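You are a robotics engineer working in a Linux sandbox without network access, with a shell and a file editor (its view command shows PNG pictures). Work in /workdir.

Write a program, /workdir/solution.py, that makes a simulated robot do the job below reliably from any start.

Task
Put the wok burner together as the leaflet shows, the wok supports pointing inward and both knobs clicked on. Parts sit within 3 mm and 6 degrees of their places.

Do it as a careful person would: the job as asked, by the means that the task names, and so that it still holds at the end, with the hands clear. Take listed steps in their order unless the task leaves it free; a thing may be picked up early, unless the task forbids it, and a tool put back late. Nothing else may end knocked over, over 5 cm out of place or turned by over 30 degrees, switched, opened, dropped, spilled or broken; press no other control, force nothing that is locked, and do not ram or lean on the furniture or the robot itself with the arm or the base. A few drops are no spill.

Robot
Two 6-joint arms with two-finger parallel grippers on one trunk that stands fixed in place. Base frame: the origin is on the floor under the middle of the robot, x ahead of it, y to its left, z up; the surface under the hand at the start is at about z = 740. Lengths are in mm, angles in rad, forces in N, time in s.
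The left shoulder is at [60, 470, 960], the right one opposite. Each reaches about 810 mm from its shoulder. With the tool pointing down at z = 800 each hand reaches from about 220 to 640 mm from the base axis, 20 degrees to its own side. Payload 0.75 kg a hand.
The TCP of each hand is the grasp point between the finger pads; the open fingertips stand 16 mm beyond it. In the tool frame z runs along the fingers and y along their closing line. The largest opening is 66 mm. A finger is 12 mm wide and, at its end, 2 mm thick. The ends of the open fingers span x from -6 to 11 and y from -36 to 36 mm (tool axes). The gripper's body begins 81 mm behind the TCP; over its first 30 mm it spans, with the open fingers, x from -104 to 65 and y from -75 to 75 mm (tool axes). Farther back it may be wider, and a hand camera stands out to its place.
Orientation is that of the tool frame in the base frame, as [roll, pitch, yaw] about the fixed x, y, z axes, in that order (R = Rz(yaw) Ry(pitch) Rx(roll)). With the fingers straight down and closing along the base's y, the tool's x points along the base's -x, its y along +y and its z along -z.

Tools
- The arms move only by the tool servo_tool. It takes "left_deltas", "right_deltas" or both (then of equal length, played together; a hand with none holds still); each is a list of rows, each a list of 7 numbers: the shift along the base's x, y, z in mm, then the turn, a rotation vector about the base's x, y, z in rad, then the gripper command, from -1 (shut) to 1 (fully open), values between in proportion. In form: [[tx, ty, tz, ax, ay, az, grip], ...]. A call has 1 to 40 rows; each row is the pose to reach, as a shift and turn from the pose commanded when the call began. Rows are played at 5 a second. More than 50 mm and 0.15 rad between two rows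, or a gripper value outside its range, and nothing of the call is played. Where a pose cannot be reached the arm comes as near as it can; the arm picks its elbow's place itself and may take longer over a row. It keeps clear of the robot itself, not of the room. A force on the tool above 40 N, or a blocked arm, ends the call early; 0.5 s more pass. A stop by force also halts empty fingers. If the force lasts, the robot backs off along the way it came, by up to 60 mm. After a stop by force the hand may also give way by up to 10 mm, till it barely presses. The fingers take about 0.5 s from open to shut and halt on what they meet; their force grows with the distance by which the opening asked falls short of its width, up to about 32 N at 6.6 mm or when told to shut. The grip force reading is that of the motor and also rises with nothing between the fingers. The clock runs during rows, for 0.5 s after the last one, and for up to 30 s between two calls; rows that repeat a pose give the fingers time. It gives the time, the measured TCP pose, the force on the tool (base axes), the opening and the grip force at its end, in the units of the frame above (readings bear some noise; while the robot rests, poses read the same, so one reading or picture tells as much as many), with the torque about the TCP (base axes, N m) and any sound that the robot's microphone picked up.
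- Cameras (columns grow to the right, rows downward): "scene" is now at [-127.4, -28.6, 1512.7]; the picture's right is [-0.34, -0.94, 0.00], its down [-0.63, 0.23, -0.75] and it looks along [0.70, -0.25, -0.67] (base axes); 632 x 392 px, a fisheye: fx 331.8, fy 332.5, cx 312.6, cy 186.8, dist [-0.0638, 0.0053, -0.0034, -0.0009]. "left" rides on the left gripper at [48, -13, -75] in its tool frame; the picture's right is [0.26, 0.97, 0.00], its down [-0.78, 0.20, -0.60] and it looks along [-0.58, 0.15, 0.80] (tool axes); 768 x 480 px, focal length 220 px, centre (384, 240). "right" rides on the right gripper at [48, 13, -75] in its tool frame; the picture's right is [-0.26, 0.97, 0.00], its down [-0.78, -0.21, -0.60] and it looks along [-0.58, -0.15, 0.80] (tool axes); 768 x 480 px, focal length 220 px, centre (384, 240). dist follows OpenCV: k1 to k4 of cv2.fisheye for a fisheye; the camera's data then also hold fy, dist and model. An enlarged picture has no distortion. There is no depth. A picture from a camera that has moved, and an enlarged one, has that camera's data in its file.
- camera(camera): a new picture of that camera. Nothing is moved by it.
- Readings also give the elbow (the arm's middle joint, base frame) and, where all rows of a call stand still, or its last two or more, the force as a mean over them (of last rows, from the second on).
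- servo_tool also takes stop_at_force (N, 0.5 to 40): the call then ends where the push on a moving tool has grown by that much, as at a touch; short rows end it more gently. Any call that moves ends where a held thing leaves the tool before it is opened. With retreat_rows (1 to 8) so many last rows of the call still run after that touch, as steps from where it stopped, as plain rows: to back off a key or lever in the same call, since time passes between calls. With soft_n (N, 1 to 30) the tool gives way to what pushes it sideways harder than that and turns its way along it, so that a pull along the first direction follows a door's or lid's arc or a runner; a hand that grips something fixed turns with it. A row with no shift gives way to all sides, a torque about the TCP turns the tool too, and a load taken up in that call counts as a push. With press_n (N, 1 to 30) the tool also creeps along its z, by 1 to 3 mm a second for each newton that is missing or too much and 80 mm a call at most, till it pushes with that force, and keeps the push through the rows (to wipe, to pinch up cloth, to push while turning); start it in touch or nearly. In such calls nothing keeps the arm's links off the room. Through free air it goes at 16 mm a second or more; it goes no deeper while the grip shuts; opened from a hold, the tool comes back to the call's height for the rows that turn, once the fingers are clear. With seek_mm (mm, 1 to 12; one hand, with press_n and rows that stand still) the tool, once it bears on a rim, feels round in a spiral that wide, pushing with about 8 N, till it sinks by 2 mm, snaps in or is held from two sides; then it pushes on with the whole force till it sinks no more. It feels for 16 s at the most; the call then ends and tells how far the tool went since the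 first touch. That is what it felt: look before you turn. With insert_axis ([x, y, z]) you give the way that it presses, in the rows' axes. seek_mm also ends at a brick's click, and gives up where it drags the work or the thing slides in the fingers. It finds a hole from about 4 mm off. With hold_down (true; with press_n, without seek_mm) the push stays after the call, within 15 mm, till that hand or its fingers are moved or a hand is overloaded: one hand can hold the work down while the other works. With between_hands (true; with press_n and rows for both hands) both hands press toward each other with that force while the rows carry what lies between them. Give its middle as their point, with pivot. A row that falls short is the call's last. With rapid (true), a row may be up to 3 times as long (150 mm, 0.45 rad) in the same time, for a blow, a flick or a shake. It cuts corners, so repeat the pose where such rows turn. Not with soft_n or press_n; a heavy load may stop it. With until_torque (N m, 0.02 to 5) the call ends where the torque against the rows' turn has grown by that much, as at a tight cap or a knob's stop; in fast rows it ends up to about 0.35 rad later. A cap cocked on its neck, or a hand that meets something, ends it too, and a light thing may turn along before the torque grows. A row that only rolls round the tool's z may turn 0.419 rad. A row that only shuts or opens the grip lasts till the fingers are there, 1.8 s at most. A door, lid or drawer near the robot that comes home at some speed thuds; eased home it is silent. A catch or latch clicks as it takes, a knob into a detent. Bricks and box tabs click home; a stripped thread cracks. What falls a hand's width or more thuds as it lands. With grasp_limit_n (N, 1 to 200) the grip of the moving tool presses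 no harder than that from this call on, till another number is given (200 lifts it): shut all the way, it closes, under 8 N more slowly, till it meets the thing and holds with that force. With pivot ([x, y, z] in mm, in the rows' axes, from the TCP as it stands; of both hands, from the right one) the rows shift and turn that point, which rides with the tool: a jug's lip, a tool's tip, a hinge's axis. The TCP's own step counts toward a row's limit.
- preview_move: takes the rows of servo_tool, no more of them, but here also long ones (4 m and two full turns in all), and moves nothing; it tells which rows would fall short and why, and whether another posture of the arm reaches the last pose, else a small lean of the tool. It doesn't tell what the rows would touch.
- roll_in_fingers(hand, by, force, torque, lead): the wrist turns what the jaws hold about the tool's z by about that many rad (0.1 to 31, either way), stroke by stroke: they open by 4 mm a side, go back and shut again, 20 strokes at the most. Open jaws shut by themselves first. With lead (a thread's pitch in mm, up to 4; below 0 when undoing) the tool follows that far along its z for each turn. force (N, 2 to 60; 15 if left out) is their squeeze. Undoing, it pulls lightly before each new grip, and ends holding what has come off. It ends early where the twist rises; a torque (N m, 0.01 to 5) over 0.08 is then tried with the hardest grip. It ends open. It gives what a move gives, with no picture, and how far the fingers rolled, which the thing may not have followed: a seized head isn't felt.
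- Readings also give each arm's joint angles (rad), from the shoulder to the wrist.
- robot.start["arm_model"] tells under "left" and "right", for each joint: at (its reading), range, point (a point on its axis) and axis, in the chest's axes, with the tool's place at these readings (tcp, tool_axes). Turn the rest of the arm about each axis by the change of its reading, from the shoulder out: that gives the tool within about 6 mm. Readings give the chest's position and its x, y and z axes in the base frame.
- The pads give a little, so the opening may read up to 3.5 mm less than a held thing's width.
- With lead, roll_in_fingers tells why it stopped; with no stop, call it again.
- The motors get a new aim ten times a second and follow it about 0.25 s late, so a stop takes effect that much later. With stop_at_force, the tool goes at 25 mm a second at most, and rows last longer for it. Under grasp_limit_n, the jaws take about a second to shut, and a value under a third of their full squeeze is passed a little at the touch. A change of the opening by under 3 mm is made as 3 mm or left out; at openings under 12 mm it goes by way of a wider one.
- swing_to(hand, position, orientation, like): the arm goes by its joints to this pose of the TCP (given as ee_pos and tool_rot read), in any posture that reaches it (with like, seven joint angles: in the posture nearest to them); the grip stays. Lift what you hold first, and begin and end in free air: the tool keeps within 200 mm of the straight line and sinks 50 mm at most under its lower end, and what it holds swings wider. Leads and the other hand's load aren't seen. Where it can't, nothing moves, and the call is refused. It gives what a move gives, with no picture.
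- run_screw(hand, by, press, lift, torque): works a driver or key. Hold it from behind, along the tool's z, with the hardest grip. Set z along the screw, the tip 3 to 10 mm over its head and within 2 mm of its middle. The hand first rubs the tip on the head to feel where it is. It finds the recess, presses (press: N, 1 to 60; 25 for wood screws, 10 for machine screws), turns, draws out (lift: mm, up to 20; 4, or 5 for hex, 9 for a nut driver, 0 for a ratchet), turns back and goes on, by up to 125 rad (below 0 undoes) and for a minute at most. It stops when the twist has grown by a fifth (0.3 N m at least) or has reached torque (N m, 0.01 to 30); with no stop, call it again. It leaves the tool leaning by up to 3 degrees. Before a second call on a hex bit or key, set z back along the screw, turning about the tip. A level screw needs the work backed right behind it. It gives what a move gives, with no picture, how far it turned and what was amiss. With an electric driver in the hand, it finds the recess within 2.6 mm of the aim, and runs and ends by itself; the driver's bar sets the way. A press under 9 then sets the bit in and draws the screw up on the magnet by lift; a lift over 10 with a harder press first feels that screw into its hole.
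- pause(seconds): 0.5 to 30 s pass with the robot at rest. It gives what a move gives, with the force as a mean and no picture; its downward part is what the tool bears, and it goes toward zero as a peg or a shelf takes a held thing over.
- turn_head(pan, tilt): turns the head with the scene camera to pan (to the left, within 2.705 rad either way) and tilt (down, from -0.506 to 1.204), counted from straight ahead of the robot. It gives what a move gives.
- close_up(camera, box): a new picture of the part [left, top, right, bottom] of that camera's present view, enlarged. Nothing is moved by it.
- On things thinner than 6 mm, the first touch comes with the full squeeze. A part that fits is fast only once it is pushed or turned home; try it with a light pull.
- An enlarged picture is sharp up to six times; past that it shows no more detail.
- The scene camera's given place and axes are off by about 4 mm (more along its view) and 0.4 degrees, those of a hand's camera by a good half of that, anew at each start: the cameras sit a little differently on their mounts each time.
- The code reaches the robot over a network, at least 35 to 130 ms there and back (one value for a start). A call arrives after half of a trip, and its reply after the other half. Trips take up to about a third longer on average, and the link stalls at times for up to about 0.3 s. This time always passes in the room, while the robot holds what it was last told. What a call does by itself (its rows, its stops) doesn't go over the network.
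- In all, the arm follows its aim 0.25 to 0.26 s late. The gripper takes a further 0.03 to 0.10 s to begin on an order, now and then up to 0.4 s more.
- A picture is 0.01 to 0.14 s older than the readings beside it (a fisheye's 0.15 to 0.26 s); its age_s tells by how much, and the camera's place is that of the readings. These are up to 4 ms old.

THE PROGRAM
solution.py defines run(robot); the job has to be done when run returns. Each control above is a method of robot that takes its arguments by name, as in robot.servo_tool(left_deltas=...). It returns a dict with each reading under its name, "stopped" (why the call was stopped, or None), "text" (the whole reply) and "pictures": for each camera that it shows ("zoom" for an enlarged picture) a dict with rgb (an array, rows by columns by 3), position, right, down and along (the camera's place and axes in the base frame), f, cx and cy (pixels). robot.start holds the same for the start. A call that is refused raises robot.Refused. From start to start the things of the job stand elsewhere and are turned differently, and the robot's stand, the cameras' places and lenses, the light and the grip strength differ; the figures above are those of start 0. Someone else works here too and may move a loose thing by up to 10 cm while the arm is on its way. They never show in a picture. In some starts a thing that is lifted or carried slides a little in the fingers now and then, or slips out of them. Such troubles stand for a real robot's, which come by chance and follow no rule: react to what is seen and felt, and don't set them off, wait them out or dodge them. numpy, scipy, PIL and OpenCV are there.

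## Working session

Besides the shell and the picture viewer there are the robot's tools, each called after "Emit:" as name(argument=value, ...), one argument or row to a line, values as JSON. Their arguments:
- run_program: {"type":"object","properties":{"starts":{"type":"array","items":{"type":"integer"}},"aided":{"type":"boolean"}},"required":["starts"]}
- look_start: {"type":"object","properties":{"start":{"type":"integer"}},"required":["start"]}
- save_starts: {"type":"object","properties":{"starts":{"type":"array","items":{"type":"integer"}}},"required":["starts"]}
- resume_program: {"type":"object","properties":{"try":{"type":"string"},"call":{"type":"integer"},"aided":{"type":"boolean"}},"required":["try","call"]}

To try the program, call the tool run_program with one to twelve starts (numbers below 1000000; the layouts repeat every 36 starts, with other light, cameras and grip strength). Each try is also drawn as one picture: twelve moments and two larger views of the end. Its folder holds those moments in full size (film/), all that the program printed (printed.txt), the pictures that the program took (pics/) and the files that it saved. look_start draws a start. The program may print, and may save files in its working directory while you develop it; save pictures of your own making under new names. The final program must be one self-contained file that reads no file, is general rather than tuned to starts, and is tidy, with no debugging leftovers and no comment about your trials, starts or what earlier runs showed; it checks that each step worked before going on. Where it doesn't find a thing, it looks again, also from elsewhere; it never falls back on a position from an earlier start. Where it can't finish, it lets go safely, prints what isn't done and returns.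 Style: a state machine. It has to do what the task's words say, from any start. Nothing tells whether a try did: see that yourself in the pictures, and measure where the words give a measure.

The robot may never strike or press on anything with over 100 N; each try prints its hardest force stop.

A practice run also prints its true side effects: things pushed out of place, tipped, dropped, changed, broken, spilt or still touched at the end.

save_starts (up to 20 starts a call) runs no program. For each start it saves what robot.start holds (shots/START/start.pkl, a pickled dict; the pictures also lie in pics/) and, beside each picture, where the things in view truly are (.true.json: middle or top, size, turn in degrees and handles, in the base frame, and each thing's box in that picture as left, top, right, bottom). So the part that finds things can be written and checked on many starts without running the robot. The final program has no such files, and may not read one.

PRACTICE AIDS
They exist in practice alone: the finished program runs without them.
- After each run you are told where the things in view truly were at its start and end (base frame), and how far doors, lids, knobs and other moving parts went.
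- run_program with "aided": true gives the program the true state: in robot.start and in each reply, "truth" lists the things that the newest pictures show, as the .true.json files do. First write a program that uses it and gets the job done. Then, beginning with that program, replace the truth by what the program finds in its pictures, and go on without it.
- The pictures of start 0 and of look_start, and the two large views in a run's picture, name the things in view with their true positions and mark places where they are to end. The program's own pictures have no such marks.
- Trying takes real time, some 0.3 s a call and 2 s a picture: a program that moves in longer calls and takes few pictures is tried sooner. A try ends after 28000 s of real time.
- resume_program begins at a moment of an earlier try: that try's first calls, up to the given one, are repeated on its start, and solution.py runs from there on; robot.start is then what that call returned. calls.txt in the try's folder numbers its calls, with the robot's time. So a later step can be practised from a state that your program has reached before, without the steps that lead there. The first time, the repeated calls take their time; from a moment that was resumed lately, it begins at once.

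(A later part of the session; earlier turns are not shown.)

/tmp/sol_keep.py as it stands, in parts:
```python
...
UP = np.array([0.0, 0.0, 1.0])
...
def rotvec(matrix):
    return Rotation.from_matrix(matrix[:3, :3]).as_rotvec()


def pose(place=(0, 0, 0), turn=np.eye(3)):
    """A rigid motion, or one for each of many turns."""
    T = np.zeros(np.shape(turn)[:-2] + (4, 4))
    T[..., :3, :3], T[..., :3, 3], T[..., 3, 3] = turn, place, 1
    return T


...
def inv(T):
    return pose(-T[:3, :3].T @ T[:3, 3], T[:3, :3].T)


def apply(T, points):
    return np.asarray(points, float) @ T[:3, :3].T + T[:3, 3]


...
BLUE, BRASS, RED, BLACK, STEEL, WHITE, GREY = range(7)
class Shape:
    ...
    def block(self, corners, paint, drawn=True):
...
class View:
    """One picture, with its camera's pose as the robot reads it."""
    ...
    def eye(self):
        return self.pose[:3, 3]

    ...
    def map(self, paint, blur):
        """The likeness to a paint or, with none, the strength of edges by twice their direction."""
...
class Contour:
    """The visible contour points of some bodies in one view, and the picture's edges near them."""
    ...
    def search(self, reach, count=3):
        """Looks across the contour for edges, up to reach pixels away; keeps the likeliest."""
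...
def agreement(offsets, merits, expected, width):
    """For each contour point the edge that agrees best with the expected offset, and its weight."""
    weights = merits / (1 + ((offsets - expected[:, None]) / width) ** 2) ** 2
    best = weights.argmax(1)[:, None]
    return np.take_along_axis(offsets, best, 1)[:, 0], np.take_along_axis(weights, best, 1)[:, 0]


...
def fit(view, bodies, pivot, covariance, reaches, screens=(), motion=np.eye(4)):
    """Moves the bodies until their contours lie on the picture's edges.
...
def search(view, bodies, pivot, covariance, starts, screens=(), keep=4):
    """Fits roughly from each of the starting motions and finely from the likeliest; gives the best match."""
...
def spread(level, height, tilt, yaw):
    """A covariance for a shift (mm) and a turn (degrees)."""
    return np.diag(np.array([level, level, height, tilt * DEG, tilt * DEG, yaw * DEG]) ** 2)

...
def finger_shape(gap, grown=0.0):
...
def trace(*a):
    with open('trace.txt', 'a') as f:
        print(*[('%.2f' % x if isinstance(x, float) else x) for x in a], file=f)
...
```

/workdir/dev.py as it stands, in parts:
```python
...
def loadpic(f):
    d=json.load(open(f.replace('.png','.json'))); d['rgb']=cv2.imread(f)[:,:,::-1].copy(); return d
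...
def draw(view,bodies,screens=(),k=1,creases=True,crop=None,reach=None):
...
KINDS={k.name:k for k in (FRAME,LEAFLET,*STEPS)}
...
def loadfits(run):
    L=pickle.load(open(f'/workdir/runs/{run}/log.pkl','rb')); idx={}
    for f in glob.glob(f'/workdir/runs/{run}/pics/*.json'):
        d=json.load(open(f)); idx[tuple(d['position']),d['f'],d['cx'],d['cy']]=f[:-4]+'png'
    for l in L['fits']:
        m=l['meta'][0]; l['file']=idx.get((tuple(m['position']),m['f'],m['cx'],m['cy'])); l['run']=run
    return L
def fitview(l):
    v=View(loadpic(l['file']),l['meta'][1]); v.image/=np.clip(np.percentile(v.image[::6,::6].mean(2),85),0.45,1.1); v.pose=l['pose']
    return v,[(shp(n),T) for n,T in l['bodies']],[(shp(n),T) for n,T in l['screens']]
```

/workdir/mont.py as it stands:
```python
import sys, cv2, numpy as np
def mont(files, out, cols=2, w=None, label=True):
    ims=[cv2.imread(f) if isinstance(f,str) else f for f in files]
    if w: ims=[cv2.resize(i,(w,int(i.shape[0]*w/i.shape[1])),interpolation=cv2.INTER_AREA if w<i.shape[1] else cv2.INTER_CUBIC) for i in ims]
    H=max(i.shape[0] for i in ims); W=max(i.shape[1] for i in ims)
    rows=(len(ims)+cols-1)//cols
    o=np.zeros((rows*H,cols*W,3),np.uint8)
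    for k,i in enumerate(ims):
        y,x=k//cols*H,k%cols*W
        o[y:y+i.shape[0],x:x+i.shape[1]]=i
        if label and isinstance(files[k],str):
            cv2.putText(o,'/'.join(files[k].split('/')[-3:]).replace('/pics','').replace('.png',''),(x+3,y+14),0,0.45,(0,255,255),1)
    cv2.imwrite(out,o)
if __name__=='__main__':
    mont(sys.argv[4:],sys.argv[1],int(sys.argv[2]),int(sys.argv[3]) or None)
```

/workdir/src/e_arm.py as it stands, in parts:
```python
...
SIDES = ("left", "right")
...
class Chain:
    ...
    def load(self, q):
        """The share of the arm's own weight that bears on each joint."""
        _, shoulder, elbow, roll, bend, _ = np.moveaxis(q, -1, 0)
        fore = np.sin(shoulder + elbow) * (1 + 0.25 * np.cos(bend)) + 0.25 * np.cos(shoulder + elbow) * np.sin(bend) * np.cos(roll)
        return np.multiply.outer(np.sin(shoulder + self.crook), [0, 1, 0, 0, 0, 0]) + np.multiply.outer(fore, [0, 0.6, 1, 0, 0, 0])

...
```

View /workdir/v/a.png

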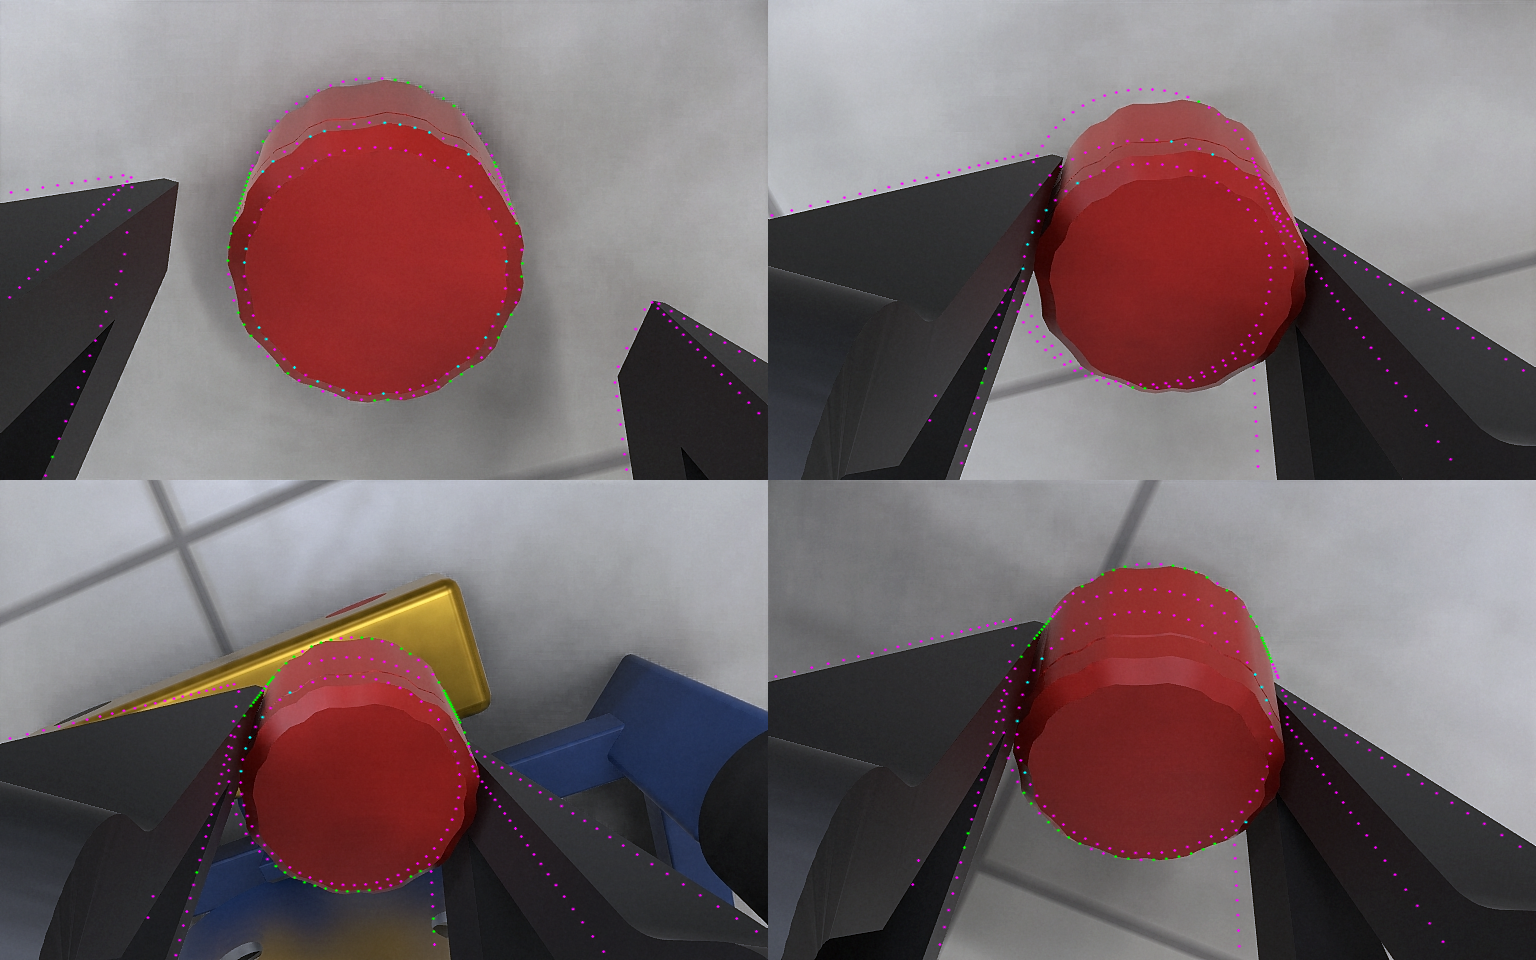

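```bash
cd /workdir && cat > an28.py <<'E'
from dev import *
import os
np.set_printoptions(precision=1, suppress=True, linewidth=200)
for r in sorted(glob.glob('runs/02[89]_*')+glob.glob('runs/030_*')):
    L=pickle.load(open(r+'/log.pkl','rb'))['fits']; out={'left':[],'right':[]}
    for a,l in zip(L,L[1:]):
        pass
    last=None
    for l in L:
        if l['tag']=='hold' and l['bodies'][0][0] not in('drip pan','wind ring'):
            k=KINDS[l['bodies'][0][0]]; tool=l['tool']; side='left' if (inv(tool)@l['pose'])[1,3]<0 else 'right'
            y=apply(inv(tool)@l['bodies'][0][1],UP*k.holds[0][0])[1]
            if abs(y)>1e-6: out[side].append(y)
    cal=[x.split('] [')[-1].split(']')[0] for x in open(r+'/trace.txt') if x.startswith('calibrate')]
    print(r[5:],' | '.join('%s mount [%s] y %.1f n%d'%(s,' '.join(c.split()),np.median(out[s]) if out[s] else 0,len(out[s])) for s,c in zip(SIDES,cal[:4:2])))
E
python3 an28.py; ls runs/030_start50/pics | head -24
```

```text
028_start0 left mount [2.3 3.3 -1.8] y 0.5 n17 | right mount [-1.5 -0.9 1.8] y -0.2 n50
028_start13 left mount [-1.4 -0.1 -1.] y 0.8 n19 | right mount [-1.6 0.1 -0.2] y -0.3 n47
028_start16 left mount [-0.9 -0.1 1.2] y 0.5 n20 | right mount [1.3 1.5 0.5] y -0.8 n47
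028_start17 left mount [-0.9 0.7 -0.3] y 0.5 n13 | right mount [0.9 -2.5 -1.9] y -0.8 n52
028_start18 left mount [1.5 1.1 -1.] y 0.7 n20 | right mount [-1. -1.2 2.3] y -0.3 n50
028_start3 left mount [-0.9 0.2 1.1] y 0.3 n19 | right mount [1.5 -0.7 0.1] y -0.6 n44
028_start6 left mount [-1.1 1.8 -1.4] y 1.0 n13 | right mount [-1.4 -1.1 0.8] y -0.5 n49
028_start7 left mount [0.6 -0.5 0.1] y 0.7 n28 | right mount [-1.6 2.1 1.3] y -1.0 n46
029_start36 left mount [1. 2.2 -2.] y 0.2 n2 | right mount [1.4 -0.2 -1.9] y -0.3 n20
029_start38 left mount [1.1 -0.3 0.5] y 0.9 n10 | right mount [-0.1 -1.4 0.4] y -0.3 n53
029_start39 left mount [2. 2.9 -2.6] y 0.9 n23 | right mount [-0.8 0.1 1.] y -0.4 n42
029_start40 left mount [0.5 -0.7 -3.5] y 0.9 n27 | right mount [0.6 -0.2 -3.5] y -0.9 n57
029_start41 left mount [0.3 1.6 -2.1] y 0.9 n30 | right mount [-1.4 -0.8 3.6] y -0.3 n59
029_start42 left mount [-2. 1.5 -0.1] y 0.0 n0 | right mount [-2.2 -0.5 0.3] y -0.5 n29
029_start43 left mount [-1.6 2.6 1.2] y 0.4 n16 | right mount [-1.5 1. -0.2] y -0.6 n45
029_start44 left mount [-2.6 -0.1 -0.5] y 0.4 n34 | right mount [-2.6 -2.7 -0.4] y -0.5 n41
029_start46 left mount [-0.8 -1.1 -0.8] y -2.0 n12 | right mount [-1.4 0. 2.6] y -0.4 n54
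029_start47 left mount [-2.4 1.2 0.5] y 0.7 n27 | right mount [1.7 -1.7 0.4] y -0.1 n45
029_start49 left mount [-0.5 1.8 1.8] y 0.1 n19 | right mount [-1.4 1.4 0.2] y 1.7 n44
029_start50 left mount [3.4 1.3 -1.3] y 3.4 n4 | right mount [-0. -0.4 1.3] y -0.4 n30
030_start36 left mount [1. 2.2 -2.2] y 0.3 n16 | right mount [1.4 -0.2 -1.9] y -0.3 n46
030_start42 left mount [-2.1 1.5 0.] y 0.4 n14 | right mount [-2.2 -0.4 0.2] y -0.5 n46
030_start50 left mount [3.5 1.2 -1.4] y 2.4 n86 | right mount [-0. -0.4 1.3] y -0.5 n44
030_start51 left mount [1.4 0.9 -1.1] y 1.0 n12 | right mount [1.6 -1.9 -2.] y -0.7 n51
030_start52 left mount [-1.6 -1.8 1.6] y 0.6 n29 | right mount [-1.6 -1.1 -0.] y -0.7 n49
030_start53 left mount [0.8 0.6 1.5] y 0.7 n15 | right mount [1.3 3.2 -0.1] y -1.8 n51
030_start54 left mount [-1. 2.1 -0.3] y 0.3 n16 | right mount [0. -0.4 -1.] y 2.0 n48
030_start55 left mount [-0.4 -0.6 -1.2] y 1.1 n45 | right mount [0.8 0.5 2.7] y -1.0 n40
000_left.json
000_left.png
000_right.json
000_right.png
000_scene.json
000_scene.png
005_scene.json
005_scene.png
006_zoom.json
006_zoom.png
007_zoom.json
007_zoom.png
008_zoom.json
008_zoom.png
009_zoom.json
009_zoom.png
010_zoom.json
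010_zoom.png
014_left.json
014_left.png
015_left.json
015_left.png
017_left.json
017_left.png
```

```bash
cd /workdir && cat > an29.py <<'E'
from dev import *
from an22 import GIV
np.set_printoptions(precision=1, suppress=True, linewidth=200)
ims=[]
for run,side in (('030_start50','left'),('029_start46','left'),('030_start54','right'),('030_start36','left')):
    fs=sorted(glob.glob(f'runs/{run}/pics/*_{side}.png')); p=loadpic(fs[1]); L=pickle.load(open(f'runs/{run}/log.pkl','rb'))['fits']
    l=[l for l in L if ((inv(l['screens'][0][1])@l['pose'])[1,3]<0)==(side=='left')][0]
    v=View(p,l['meta'][1]); v.pose=GIV[side]; gap=l['screens'][0][0]
    m=fit(v,[(finger_shape(gap),np.eye(4))],v.eye,spread(1.5,1.5,.15,.15),(4,2,1.4))
    print(run,gap,m.quality,m.count,(inv(m.motion)@GIV[side]-GIV[side])[:3,3],np.degrees(rotvec(m.motion))*10)
    ims.append(draw(v,[(finger_shape(gap),m.motion)],k=1.5,crop=(130,140,640,420),reach=3))
cv2.imwrite('v/a.png',np.vstack([np.hstack(ims[k:k+2]) for k in range(0,len(ims),2)]))
E
python3 an29.py
```

```text
030_start50 66.0 0.72278691664798 126 [ 3.6  0.1 -2.7] [ 0.5 -0.5 -2.4]
029_start46 65.9 0.3774456773986348 124 [-0.9 -1.  -0.8] [-0.5  0.7 -0.2]
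030_start54 65.9 0.5206048775520861 123 [-2.1 -0.9 -0.5] [ 0.8  0.8 -1.3]
030_start36 66.0 0.8260411117414874 126 [ 1.7  2.5 -2.2] [ 0.8 -1.3 -0.1]
```

View /workdir/v/a.png

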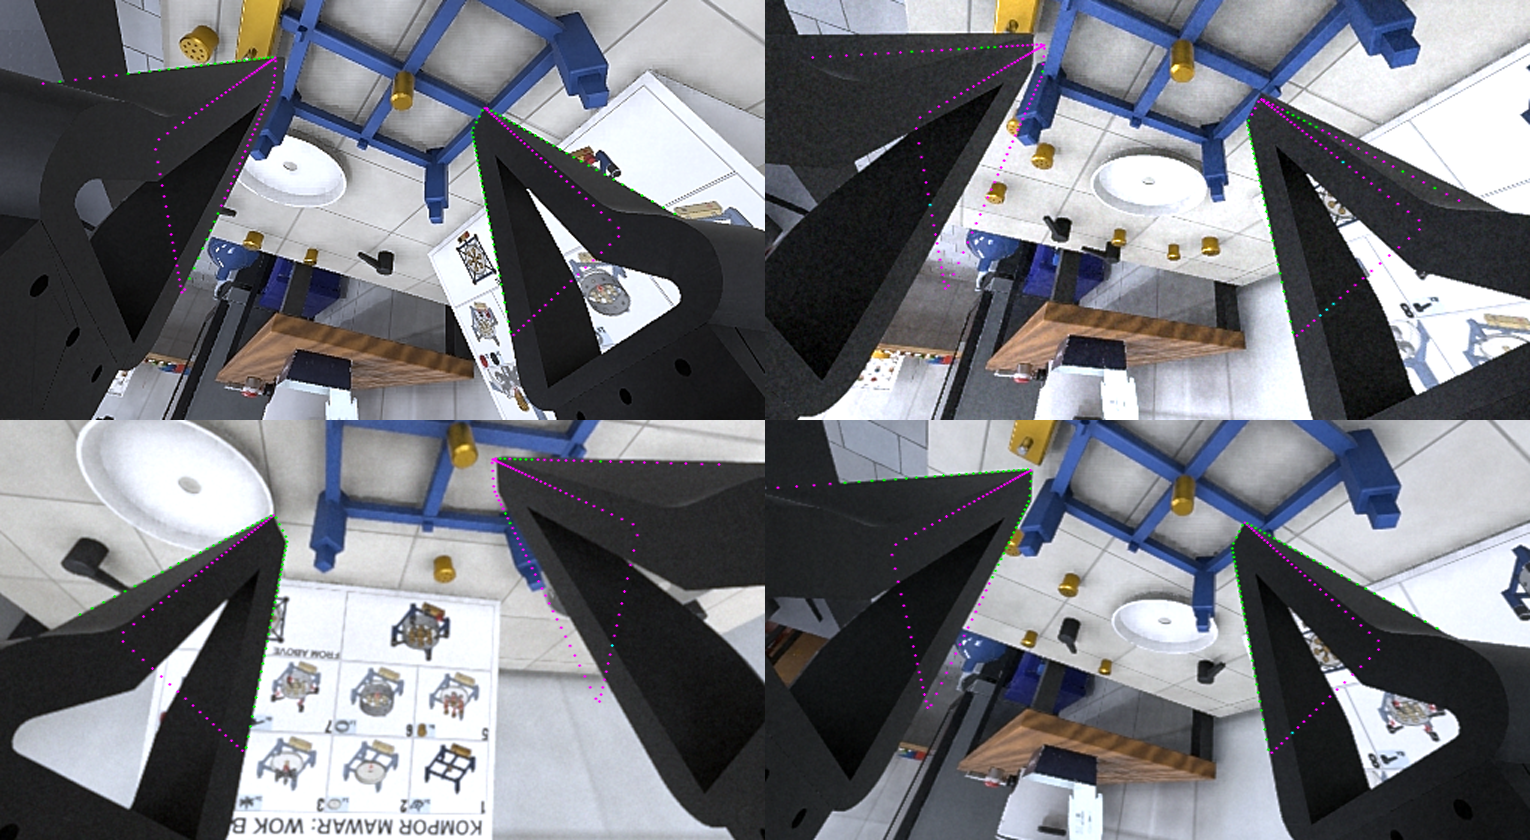

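```bash
cd /workdir && cat > an27.py <<'E'
from dev import *
run=sys.argv[1]; side=sys.argv[2]; L=loadfits(run); ims=[]
ls=[l for l in L['fits'] if ((inv(l['screens'][0][1])@l['pose'])[1,3]<0)==(side=='left') and l['file']]
by={}
for l in ls: by.setdefault(l['n'],l)
ns=eval(sys.argv[3]) if len(sys.argv)>3 else None
if ns is None: print([(n,l['bodies'][0][0][:6],round(l['screens'][0][0],1),round(l['meta'][0]['f'])) for n,l in by.items()]); sys.exit()
for n in ns:
    l=by[n]; v,b,s=fitview(l); gap=l['screens'][0][0]+0
    im=draw(v,[(finger_shape(gap),l['screens'][0][1])],[],reach=4,creases=False); cv2.putText(im,'%d gap %.1f'%(n,gap),(5,20),0,.7,(0,255,255),2); ims.append(cv2.resize(im,(512,320),interpolation=cv2.INTER_AREA))
cv2.imwrite('v/a.png',np.vstack([np.hstack(ims[k:k+3]) for k in range(0,len(ims),3)]))
E
python3 an27.py 030_start50 left | cut -c1-1500
```

```text
[(5, 'frame', 66.0, 220), (6, 'frame', 66.0, 220), (17, 'burner', 36.0, 374), (18, 'burner', 36.0, 407), (19, 'burner', 15.3, 377), (20, 'frame', 15.3, 220), (21, 'frame', 15.3, 379), (22, 'frame', 15.3, 379), (23, 'frame', 15.3, 379), (24, 'frame', 15.3, 379), (25, 'frame', 15.3, 304), (26, 'frame', 23.2, 220), (91, 'wind r', 14.2, 334), (92, 'wind r', 14.2, 336), (93, 'wind r', 1.9, 297), (94, 'large ', 1.9, 220), (95, 'large ', 1.9, 304), (96, 'large ', 1.9, 304), (97, 'large ', 1.9, 304), (98, 'large ', 1.8, 291), (99, 'large ', 1.9, 302), (100, 'large ', 1.9, 303), (101, 'large ', 1.9, 303), (102, 'large ', 1.9, 304), (103, 'large ', 1.9, 304), (104, 'large ', 1.9, 292), (105, 'large ', 14.8, 220), (106, 'wok su', 49.8, 275), (107, 'wok su', 49.8, 403), (108, 'wok su', 29.2, 300), (109, 'frame', 29.2, 220), (110, 'frame', 29.2, 324), (111, 'frame', 29.2, 276), (112, 'frame', 29.2, 222), (113, 'frame',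 37.4, 220), (130, 'wok su', 50.2, 352), (131, 'wok su', 50.2, 361), (132, 'wok su', 29.4, 314), (133, 'frame', 29.4, 220), (134, 'frame', 29.4, 319), (135, 'frame', 29.4, 319), (136, 'frame', 29.4, 278), (137, 'frame', 37.4, 220), (138, 'red kn', 51.4, 645), (139, 'red kn', 51.4, 1015), (140, 'red kn', 30.8, 781), (141, 'frame', 30.8, 220), (142, 'frame', 30.8, 683), (143, 'frame', 30.8, 655), (144, 'frame', 30.8, 635), (145, 'frame', 30.8, 655), (146, 'frame', 30.8, 653), (147, 'frame', 30.8, 638), (148, 'frame', 30.8, 670), (149, 'frame', 30.8, 658), (150, 'frame', 30.8, 
```

```bash
cd /workdir && python3 an27.py 030_start50 left "(5,17,19,91,93,106,108,131,138)"
```

```text
(no output)
```

View /workdir/v/a.png

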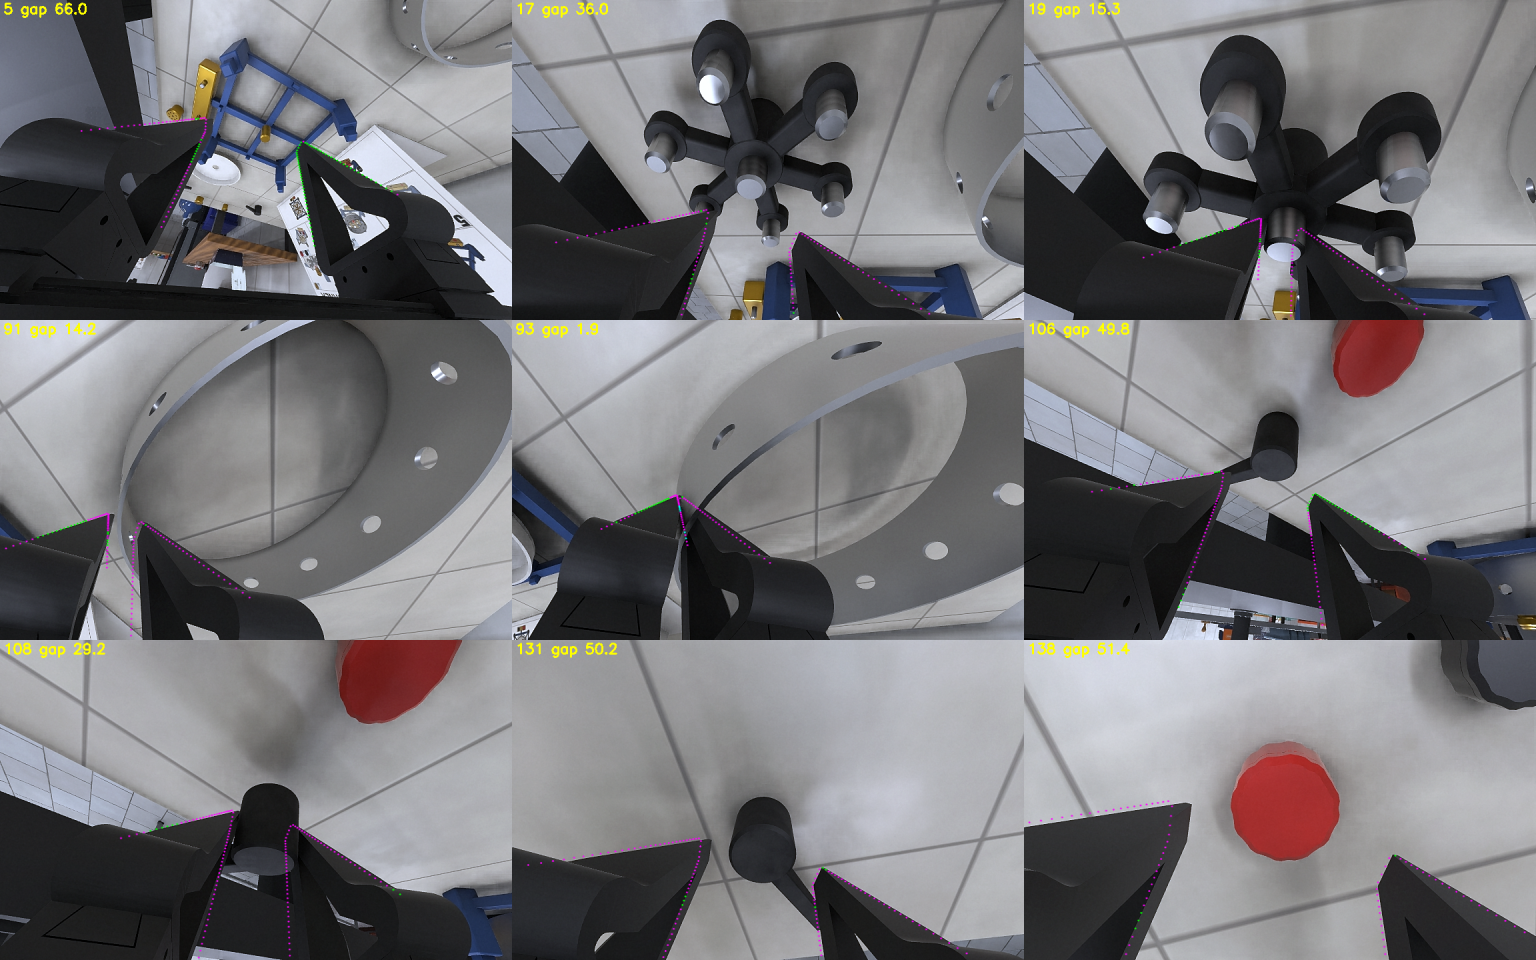

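```bash
cd /workdir && d=runs/030_start50; grep -n -v -E "sighting|  frame|  head|roll call" $d/trace.txt | sed -E 's/ +/ /g' | awk '/== black knob/{c++} c>=1' | cut -c1-150 | head -22; cat > an29.py <<'E'
from dev import *
from an22 import GIV
import os, multiprocessing as mp
np.set_printoptions(precision=1, suppress=True, linewidth=200)
def one(a):
    run,side=a
    fs=sorted(glob.glob(f'runs/{run}/pics/*_{side}.png')); L=pickle.load(open(f'runs/{run}/log.pkl','rb'))['fits']
    ls=[l for l in L if ((inv(l['screens'][0][1])@l['pose'])[1,3]<0)==(side=='left')]; l=ls[0]
    used=(inv(l['screens'][0][1])@l['pose']-GIV[side])[:3,3]
    ys=[apply(inv(h['tool'])@h['bodies'][0][1],UP*KINDS[h['bodies'][0][0]].holds[0][0])[1] for h in ls if h['tag']=='hold' and h['bodies'][0][0] not in('drip pan','wind ring')]
    ys=[y for y in ys if abs(y)>1e-6] or [0]
    ps=[loadpic(f) for f in fs[:4]]; out=''
    for idx in ((0,1),(0,1,3)):
        p=dict(ps[1]); p['rgb']=np.max([ps[k]['rgb'] for k in idx],0); t0=time.time()
        v=View(p,l['meta'][1]); v.pose=GIV[side]; B=[(finger_shape(66),np.eye(4))]
        starts=[pose(s) for s in itertools.product((-3,0,3),repeat=3)]
        m=search(v,B,v.eye,spread(2,2,.15,.15),starts)
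        d=(inv(m.motion)@GIV[side]-GIV[side])[:3,3]
        out+=' | q %.2f %s y %.1f'%(m.quality,d,np.median(ys)+d[1]-used[1])
    im=draw(v,[(finger_shape(66),m.motion)],k=1,crop=(130,140,640,420),reach=3,creases=False)
    return '%s %s used %s y %.1f'%(run,side[0],used,np.median(ys))+out,im
if __name__=='__main__':
    runs=[os.path.basename(r) for r in sorted(glob.glob('runs/029_*')+glob.glob('runs/030_*5?'))]
    with mp.Pool(2) as p: R=p.map(one,[(r,s) for r in runs for s in SIDES])
    print('\n'.join(' '.join(r[0].split()) for r in R)); ims=[r[1] for r in R if any(k in r[0] for k in('030_start50','start46','start54'))]
    cv2.imwrite('v/a.png',np.vstack([np.hstack(ims[k:k+3]) for k in range(0,len(ims),3)]))
E
time python3 an29.py
```

```text
838:== black knob left [324.9 403.8] seat 0 spot None lean 10.00 cost 2.28
839:recognise 0.70 0.70 [0. 0. 1.] 0.00
840:look 0.71 [-1. -2.9 -0. ] [-0. 4.7 45.5] [ 26.7 -2.8 -8. -59.1 67. 48.1] [8.9 8.8 4.9] #220
841:look 0.62 [ 0. -0. 0.] [-1.4 0.4 24.6] [ 27.2 -2.2 -8.6 -59. 67.6 48.5] [8.7 8.8 4.8] #221
842:at grasp [ 1.1 0.7 -2.8]
843: hold 0.54 gap 30.60 [ 2.7 1.2 -3.1] [-5.5 -3.7 -0.2] #222
844:carry cost inf
845:PUT ASIDE 0.50 [379.2 325.7 740.2] [0. 0. 1.]
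846: hold 0.55 gap 30.60 [-0.1 -0. 0. ] [-0.4 0.4 0. ] #223
847:set down [ 0.9 -0.5 -0.5]
849:== black knob left [379.2 325.7] seat 0 spot None lean 10.00 cost 2.29
850:recognise 0.67 0.65 [0. 0. 1.] 0.00
851:look 0.68 [ 0.4 0.1 -0. ] [ 0.3 0.2 45.7] [ 26.9 -1.5 -8.6 -59.9 69. 48.4] [8.8 9. 4.9] #224
852:look 0.66 [ 0. -0. -0.] [-0.4 -0.5 24.8] [ 26.7 -1.6 -8.2 -60.6 69.8 48.4] [9. 9. 5.1] #225
853:at grasp [ 0.5 -0.7 -3.6]
854:!! stops so far: 1, the hardest at 40 N stopped in row 1 (left hand): the force on the tool passed its limit at 40 N (the readings are from after 
855:BLOCKED grip stopped in row 1 (left hand): the force on the tool passed its limit at 40 N (the readings are from after the stop); the commanded po
856:!! stops so far: 1, the hardest at 40 N
857:!! stops so far: 1, the hardest at 40 N
858:!! stops so far: 1, the hardest at 40 N
859:!! stops so far: 1, the hardest at 40 N
860:!! stops so far: 1, the hardest at 40 N #226 #227 #228
029_start36 l used [ 1.7 2.4 -2.1] y 0.2 | q 0.86 [ 1.7 2.7 -2.3] y 0.4 | q 0.86 [ 1.7 2.7 -2.2] y 0.5
029_start36 r used [ 0.8 1. -1.7] y -0.3 | q 0.85 [ 0.7 0.9 -1.8] y -0.4 | q 0.83 [ 0.6 0.8 -1.5] y -0.5
029_start38 l used [ 2.1 -0.5 0.5] y 0.9 | q 0.82 [ 2.3 -0.6 -0.4] y 0.8 | q 0.82 [ 2.4 -0.7 -0.6] y 0.7
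029_start38 r used [-0.3 -0. 0.1] y -0.3 | q 0.83 [-0.5 -0.2 0.6] y -0.5 | q 0.83 [-0.5 -0.2 0.6] y -0.5
029_start39 l used [ 2. 2.6 -2.5] y 0.9 | q 0.84 [ 2.2 2.5 -3.4] y 0.9 | q 0.84 [ 2.1 2.6 -3.2] y 0.9
029_start39 r used [-0.3 0.8 1. ] y -0.4 | q 0.83 [-0.4 0.6 1.2] y -0.6 | q 0.83 [-0.4 0.6 1.2] y -0.6
029_start40 l used [ 1. -0.1 -3.3] y 0.9 | q 0.83 [ 1.2 -0.5 -4.4] y 0.5 | q 0.83 [ 1.2 -0.5 -4.4] y 0.5
029_start40 r used [-0.2 0.6 -3.5] y -0.9 | q 0.81 [ 0. 0.9 -4.9] y -0.7 | q 0.79 [ 0. 0.9 -4.9] y -0.7
029_start41 l used [ 0.3 1.4 -2.1] y 0.9 | q 0.84 [ 0.7 1.4 -2.6] y 0.8 | q 0.84 [ 0.7 1.3 -2.7] y 0.8
029_start41 r used [-1.3 -0.3 3.5] y -0.3 | q 0.84 [-1.3 -0.5 4.1] y -0.5 | q 0.85 [-1.4 -0.6 4.4] y -0.7
029_start42 l used [-1.5 0.7 0.2] y 0.0 | q 0.70 [-1.6 1. 0.7] y 0.4 | q 0.70 [-1.6 0.9 0.6] y 0.3
029_start42 r used [-1.5 1.1 0.2] y -0.5 | q 0.83 [-1.5 1. 0.3] y -0.7 | q 0.80 [-1.5 1.1 0.1] y -0.6
029_start43 l used [-1.1 1.9 1.3] y 0.4 | q 0.82 [-1.3 2.3 1.8] y 0.8 | q 0.82 [-1.3 2.3 1.9] y 0.8
029_start43 r used [-1.3 2.1 -0.2] y -0.6 | q 0.78 [-1.3 2. -0.2] y -0.7 | q 0.77 [-1.2 2.1 -0.3] y -0.6
029_start44 l used [-2.1 -0.9 -0.5] y 0.4 | q 0.82 [-2.2 -0.3 -0.1] y 1.0 | q 0.82 [-2.2 -0.4 -0.3] y 0.9
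029_start44 r used [-1.8 -0.8 -0.3] y -0.5 | q 0.83 [-2. -1. 0.2] y -0.6 | q 0.83 [-1.9 -0.8 -0.1] y -0.5
029_start46 l used [-1. -0.9 -0.9] y -2.0 | q 0.76 [-4.2 1.9 2. ] y 0.8 | q 0.76 [-4.2 1.9 2. ] y 0.8
029_start46 r used [-1.5 0.4 2.4] y -0.4 | q 0.78 [-1.8 -0.1 3.2] y -0.8 | q 0.77 [-1.9 -0.3 3.7] y -1.0
029_start47 l used [-1.6 0.6 0.5] y 0.7 | q 0.83 [-1.6 0.9 0.7] y 1.0 | q 0.82 [-1.7 1. 1. ] y 1.2
029_start47 r used [ 1.8 -0.2 0.4] y -0.1 | q 0.85 [ 1.7 -0.5 0.8] y -0.4 | q 0.85 [ 1.7 -0.5 0.9] y -0.4
029_start49 l used [0.4 1.5 1.7] y 0.1 | q 0.85 [0.2 1.9 2.1] y 0.6 | q 0.84 [0.2 1.9 2.2] y 0.6
029_start49 r used [-1. 2.6 0.1] y 1.7 | q 0.82 [-4.4 -0.2 3.2] y -1.1 | q 0.79 [-4.4 -0.2 3.3] y -1.1
029_start50 l used [2.3 1.2 0.3] y 3.4 | q 0.80 [ 4.4 -1. -5.6] y 1.1 | q 0.81 [ 4.4 -1. -5.6] y 1.1
029_start50 r used [0.5 0. 1.4] y -0.4 | q 0.78 [0.4 0. 1.5] y -0.4 | q 0.75 [ 0.4 -0. 1.4] y -0.5
030_start50 l used [2.3 1.2 0.3] y 2.4 | q 0.80 [ 4.4 -1. -5.6] y 0.2 | q 0.81 [ 4.4 -1. -5.6] y 0.2
030_start50 r used [0.5 0. 1.3] y -0.5 | q 0.78 [0.4 0. 1.5] y -0.5 | q 0.76 [ 0.3 -0.1 1.5] y -0.6
030_start51 l used [ 2.3 1.4 -0.9] y 1.0 | q 0.83 [ 2.5 1.1 -1.9] y 0.7 | q 0.83 [ 2.5 1. -1.9] y 0.6
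030_start51 r used [ 0.7 -0.5 -2.3] y -0.7 | q 0.82 [ 0.8 -0.3 -2.8] y -0.5 | q 0.82 [ 1. -0.1 -3.2] y -0.3
030_start52 l used [-1.3 -1.3 1.7] y 0.6 | q 0.83 [-1.3 -1.1 2. ] y 0.8 | q 0.83 [-1.3 -1. 2.1] y 0.8
030_start52 r used [-2. -0.4 -0.1] y -0.7 | q 0.77 [-2.1 -0.8 0.8] y -1.1 | q 0.73 [-2.1 -0.9 0.8] y -1.1
030_start53 l used [1.1 0.7 1.6] y 0.7 | q 0.83 [1. 0.9 2. ] y 0.8 | q 0.84 [1.1 0.6 1.6] y 0.6
030_start53 r used [ 0.8 3.8 -0.1] y -1.8 | q 0.78 [ 1.4 4.7 -2.2] y -1.0 | q 0.76 [ 1.4 4.7 -2.3] y -0.9
030_start54 l used [-0.2 1.6 -0.3] y 0.3 | q 0.83 [-0.2 1.9 0.1] y 0.6 | q 0.82 [-0.2 2. 0.2] y 0.7
030_start54 r used [ 0.4 0.8 -1.2] y 2.0 | q 0.82 [-3.1 -2.1 2.2] y -0.9 | q 0.83 [-3.1 -2. 2.1] y -0.8
030_start55 l used [ 0. -0.3 -1.4] y 1.1 | q 0.82 [ 0.5 -0.7 -2.5] y 0.7 | q 0.82 [ 0.5 -0.9 -2.8] y 0.6
030_start55 r used [0.1 1.1 2.7] y -1.0 | q 0.80 [0.3 1.3 2.4] y -0.7 | q 0.80 [0.3 1.3 2.4] y -0.7
real	0m8.781s
user	0m15.639s
sys	0m0.474s
```

View /workdir/v/a.png

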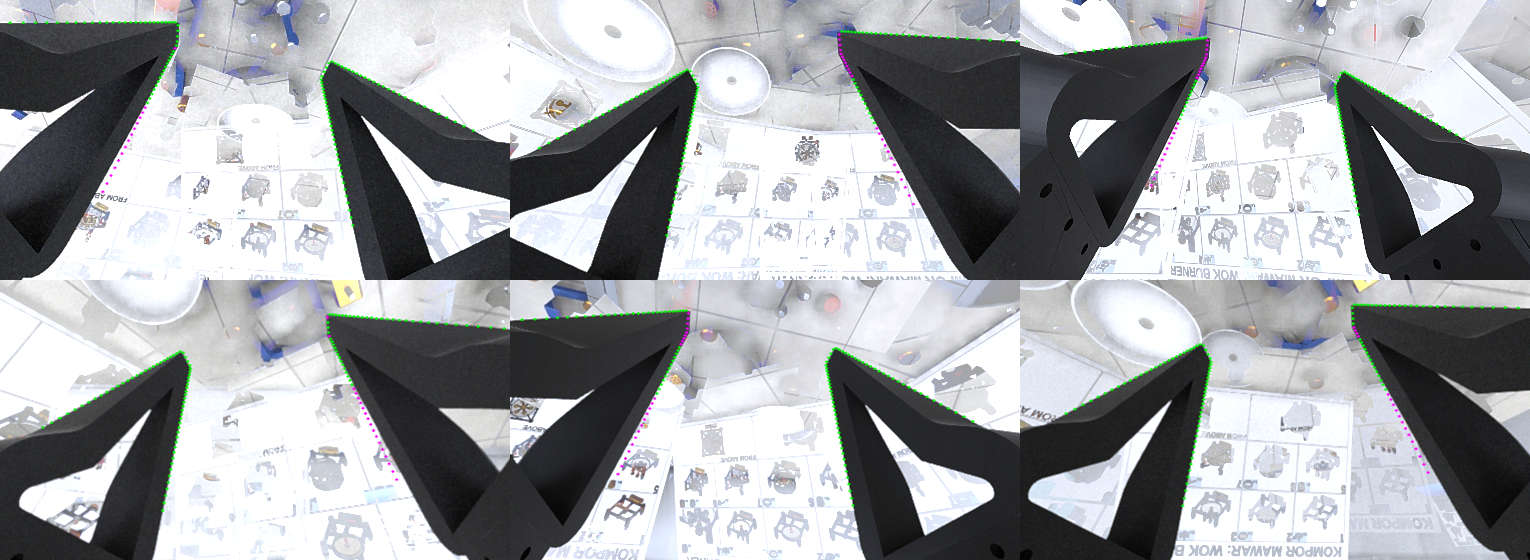

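```bash
cd /workdir && cat > an30.py <<'E'
from dev import *
from an22 import GIV
import os, multiprocessing as mp
np.set_printoptions(precision=2, suppress=True, linewidth=200)
def fshape(p,gap=66):
    x0,x1,t,n0,n1,nt=p; s=finger_shape(gap); s.edges=s.edges[:0]; s.planes=[pl for k,pl in enumerate(s.planes) if k%3]
    for side in (-1,1):
        s.block([(x,side*(gap/2+y),z) for x,y,z in [(x,y,16) for x in (x0,x1) for y in (0,t)]+[(x,y,-45) for x in (n0,n1) for y in (0,nt)]],BLACK)
    return s
DATA=[]; seen=set()
for r in sorted(glob.glob('runs/02[89]_*')+glob.glob('runs/030_*')):
  run=os.path.basename(r)
  if run.split('_')[1] in seen: continue
  seen.add(run.split('_')[1]); L=pickle.load(open(f'runs/{run}/log.pkl','rb'))['fits']
  for side in SIDES:
    fs=sorted(glob.glob(f'runs/{run}/pics/*_{side}.png'))
    ls=[l for l in L if ((inv(l['screens'][0][1])@l['pose'])[1,3]<0)==(side=='left')]; l=ls[0]
    used=inv(l['screens'][0][1])@l['pose']
    ps=[apply(inv(h['pose'])@h['bodies'][0][1],UP*KINDS[h['bodies'][0][0]].holds[0][0]) for h in ls if h['tag']=='hold' and h['bodies'][0][0] in('small cap','large cap','wok support','burner head')]
    ps=[p for p in ps if abs(apply(used,p)[1])>1e-6]
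    p=loadpic(fs[1]); p['rgb']=np.maximum(p['rgb'],loadpic(fs[0])['rgb']); v=View(p,l['meta'][1]); v.pose=GIV[side]
    C=spread(2,2,.2,.2); a=v.pose[:3,2]; C[:3,:3]+=9*np.outer(a,a)
    m=search(v,[(finger_shape(66),np.eye(4))],v.eye,C,[pose(v.pose[:3,:3]@s) for s in itertools.product((-3,0,3),(-3,0,3),(-4.5,0,4.5))])
    DATA.append((side,v,C,m.motion,np.array(ps)))
def ev(p):
    B=[(fshape(p),np.eye(4))]; q=[];d=[];y=[]
    for side,v,C,m0,ps in DATA:
        m=fit(v,B,v.eye,C,(2,1.2,.8),(),m0); M=inv(m.motion)@GIV[side]; s=1 if side=='left' else -1
        c=Contour(v,[(B[0][0],m.motion)]).search(3); q.append(agreement(c.offsets,c.merits,np.zeros(len(c.points)),0.8)[1].mean())
        d.append((M-GIV[side])[:3,3]*[1,s,1])
        if len(ps)>3: y.append(s*np.median(apply(M,ps)[:,1]))
    return np.mean(q),np.mean(d,0),np.std(d,0),np.mean(y),np.std(y)
p=np.array([-.8,8.6,.4,-13.5,21.7,24]); best=ev(p); print(len(DATA),p,best)
with mp.Pool(2) as pool:
  for step in (1.5,1,.5,.5,.25):
    for k in range(6):
        c=[p+np.eye(6)[k]*step*s*(.5 if k<3 else 1) for s in (-1,1)]; c=[x for x in c if x[2]>0.05]
        for x,r in zip(c,pool.map(ev,c)):
            if r[0]>best[0]: p,best=x,r
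    print(p,best)
E
time python3 an30.py
```

```text
50 [ -0.8   8.6   0.4 -13.5  21.7  24. ] (np.float64(0.7028632794598267), array([-0.17,  0.16, -0.05]), array([1.81, 1.4 , 2.1 ]), np.float64(0.6077855302109566), np.float64(0.26141917006098436))
[ -0.8    8.6    1.15 -13.5   21.7   25.5 ] (np.float64(0.7061612687004297), array([0.1 , 0.12, 0.57]), array([1.83, 1.41, 2.08]), np.float64(0.6089109124686308), np.float64(0.2660798229679069))
[ -1.3    8.6    1.15 -13.5   21.7   25.5 ] (np.float64(0.7082671204584865), array([-0.01,  0.26,  1.06]), array([1.82, 1.43, 2.13]), np.float64(0.6374785258995109), np.float64(0.23204689678492182))
[ -1.05   8.85   0.9  -13.5   21.7   25.5 ] (np.float64(0.7146698977436431), array([-0.01,  0.22,  0.94]), array([1.82, 1.41, 2.1 ]), np.float64(0.6360312213920388), np.float64(0.24438403631535957))
[ -1.05   8.85   0.9  -13.5   21.7   25.5 ] (np.float64(0.7146698977436431), array([-0.01,  0.22,  0.94]), array([1.82, 1.41, 2.1 ]), np.float64(0.6360312213920388), np.float64(0.24438403631535957))
[ -0.93   8.85   1.02 -13.75  21.7   25.25] (np.float64(0.7197491003540719), array([-0.13,  0.11,  0.94]), array([1.81, 1.4 , 2.08]), np.float64(0.6203074338699571), np.float64(0.25415315743478495))
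real	0m33.476s
user	0m52.198s
sys	0m0.645s
```

```bash
cd /workdir && sed -i '/^with mp.Pool/,$d' an30.py && cat >> an30.py <<'E'
with mp.Pool(2) as pool:
    c=[np.array([x0,8.6,.6,n0,n1,24]) for x0 in (-.8,-2) for n0 in (-12,-10.5,-9,-7.5) for n1 in (20.5,21.7,23)]
    R=pool.map(ev,c)
    for x,r in sorted(zip(c,R),key=lambda t:-t[1][0])[:5]: print(x,*[np.round(v,2) for v in r])
    p,best=max(zip(c,R),key=lambda t:t[1][0])
    for step in (1,.7,.5,.3):
        for k in range(6):
            c=[p+np.eye(6)[k]*step*s*(.5 if k<3 else 1) for s in (-1,1)]; c=[x for x in c if x[2]>0.05]
            for x,r in zip(c,pool.map(ev,c)):
                if r[0]>best[0]: p,best=x,r
        print(p,*[np.round(v,2) for v in best])
ims=[]
for side,v,C,m0,ps in DATA[:2]:
    B=[(fshape(p),np.eye(4))]; m=fit(v,B,v.eye,C,(2,1.2,.8),(),m0); ims.append(draw(v,[(B[0][0],m.motion)],k=2,crop=(200,150,570,400),reach=2,creases=False))
cv2.imwrite('v/a.png',np.hstack(ims))
E
time python3 an30.py
```

```text
50 [ -0.8   8.6   0.4 -13.5  21.7  24. ] (np.float64(0.7028632794598267), array([-0.17,  0.16, -0.05]), array([1.81, 1.4 , 2.1 ]), np.float64(0.6077855302109566), np.float64(0.26141917006098436))
[-2.   8.6  0.6 -7.5 21.7 24. ] 0.71 [-0.06 -0.37 -0.61] [1.83 1.27 2.13] 0.24 0.21
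[-2.   8.6  0.6 -9.  21.7 24. ] 0.68 [-0.18  0.17 -0.19] [1.82 1.42 2.15] 0.43 0.19
[-0.8  8.6  0.6 -7.5 21.7 24. ] 0.64 [ 0.61 -0.03 -2.66] [1.83 1.41 2.01] 0.41 0.2
[ -0.8   8.6   0.6 -12.   21.7  24. ] 0.62 [ 0.28  0.47 -1.25] [1.85 1.52 2.17] 0.68 0.21
[ -2.    8.6   0.6 -10.5  21.7  24. ] 0.61 [-0.31  0.33  0.3 ] [1.84 1.54 2.14] 0.59 0.18
[-2.   8.6  1.1 -7.5 21.7 25. ] 0.71 [ 0.13 -0.29 -0.14] [1.86 1.29 2.22] 0.25 0.2
[-2.   8.6  1.1 -7.5 21.7 24.3] 0.71 [-0.07 -0.35 -0.29] [1.85 1.27 2.25] 0.22 0.2
[-1.75  8.6   1.1  -7.5  21.7  24.3 ] 0.71 [ 0.01 -0.33 -0.56] [1.82 1.28 2.14] 0.23 0.21
[-1.9  8.6  1.1 -7.5 21.7 24.6] 0.72 [ 0.03 -0.32 -0.29] [1.85 1.28 2.24] 0.23 0.2
real	0m39.061s
user	1m2.809s
sys	0m0.670s
```

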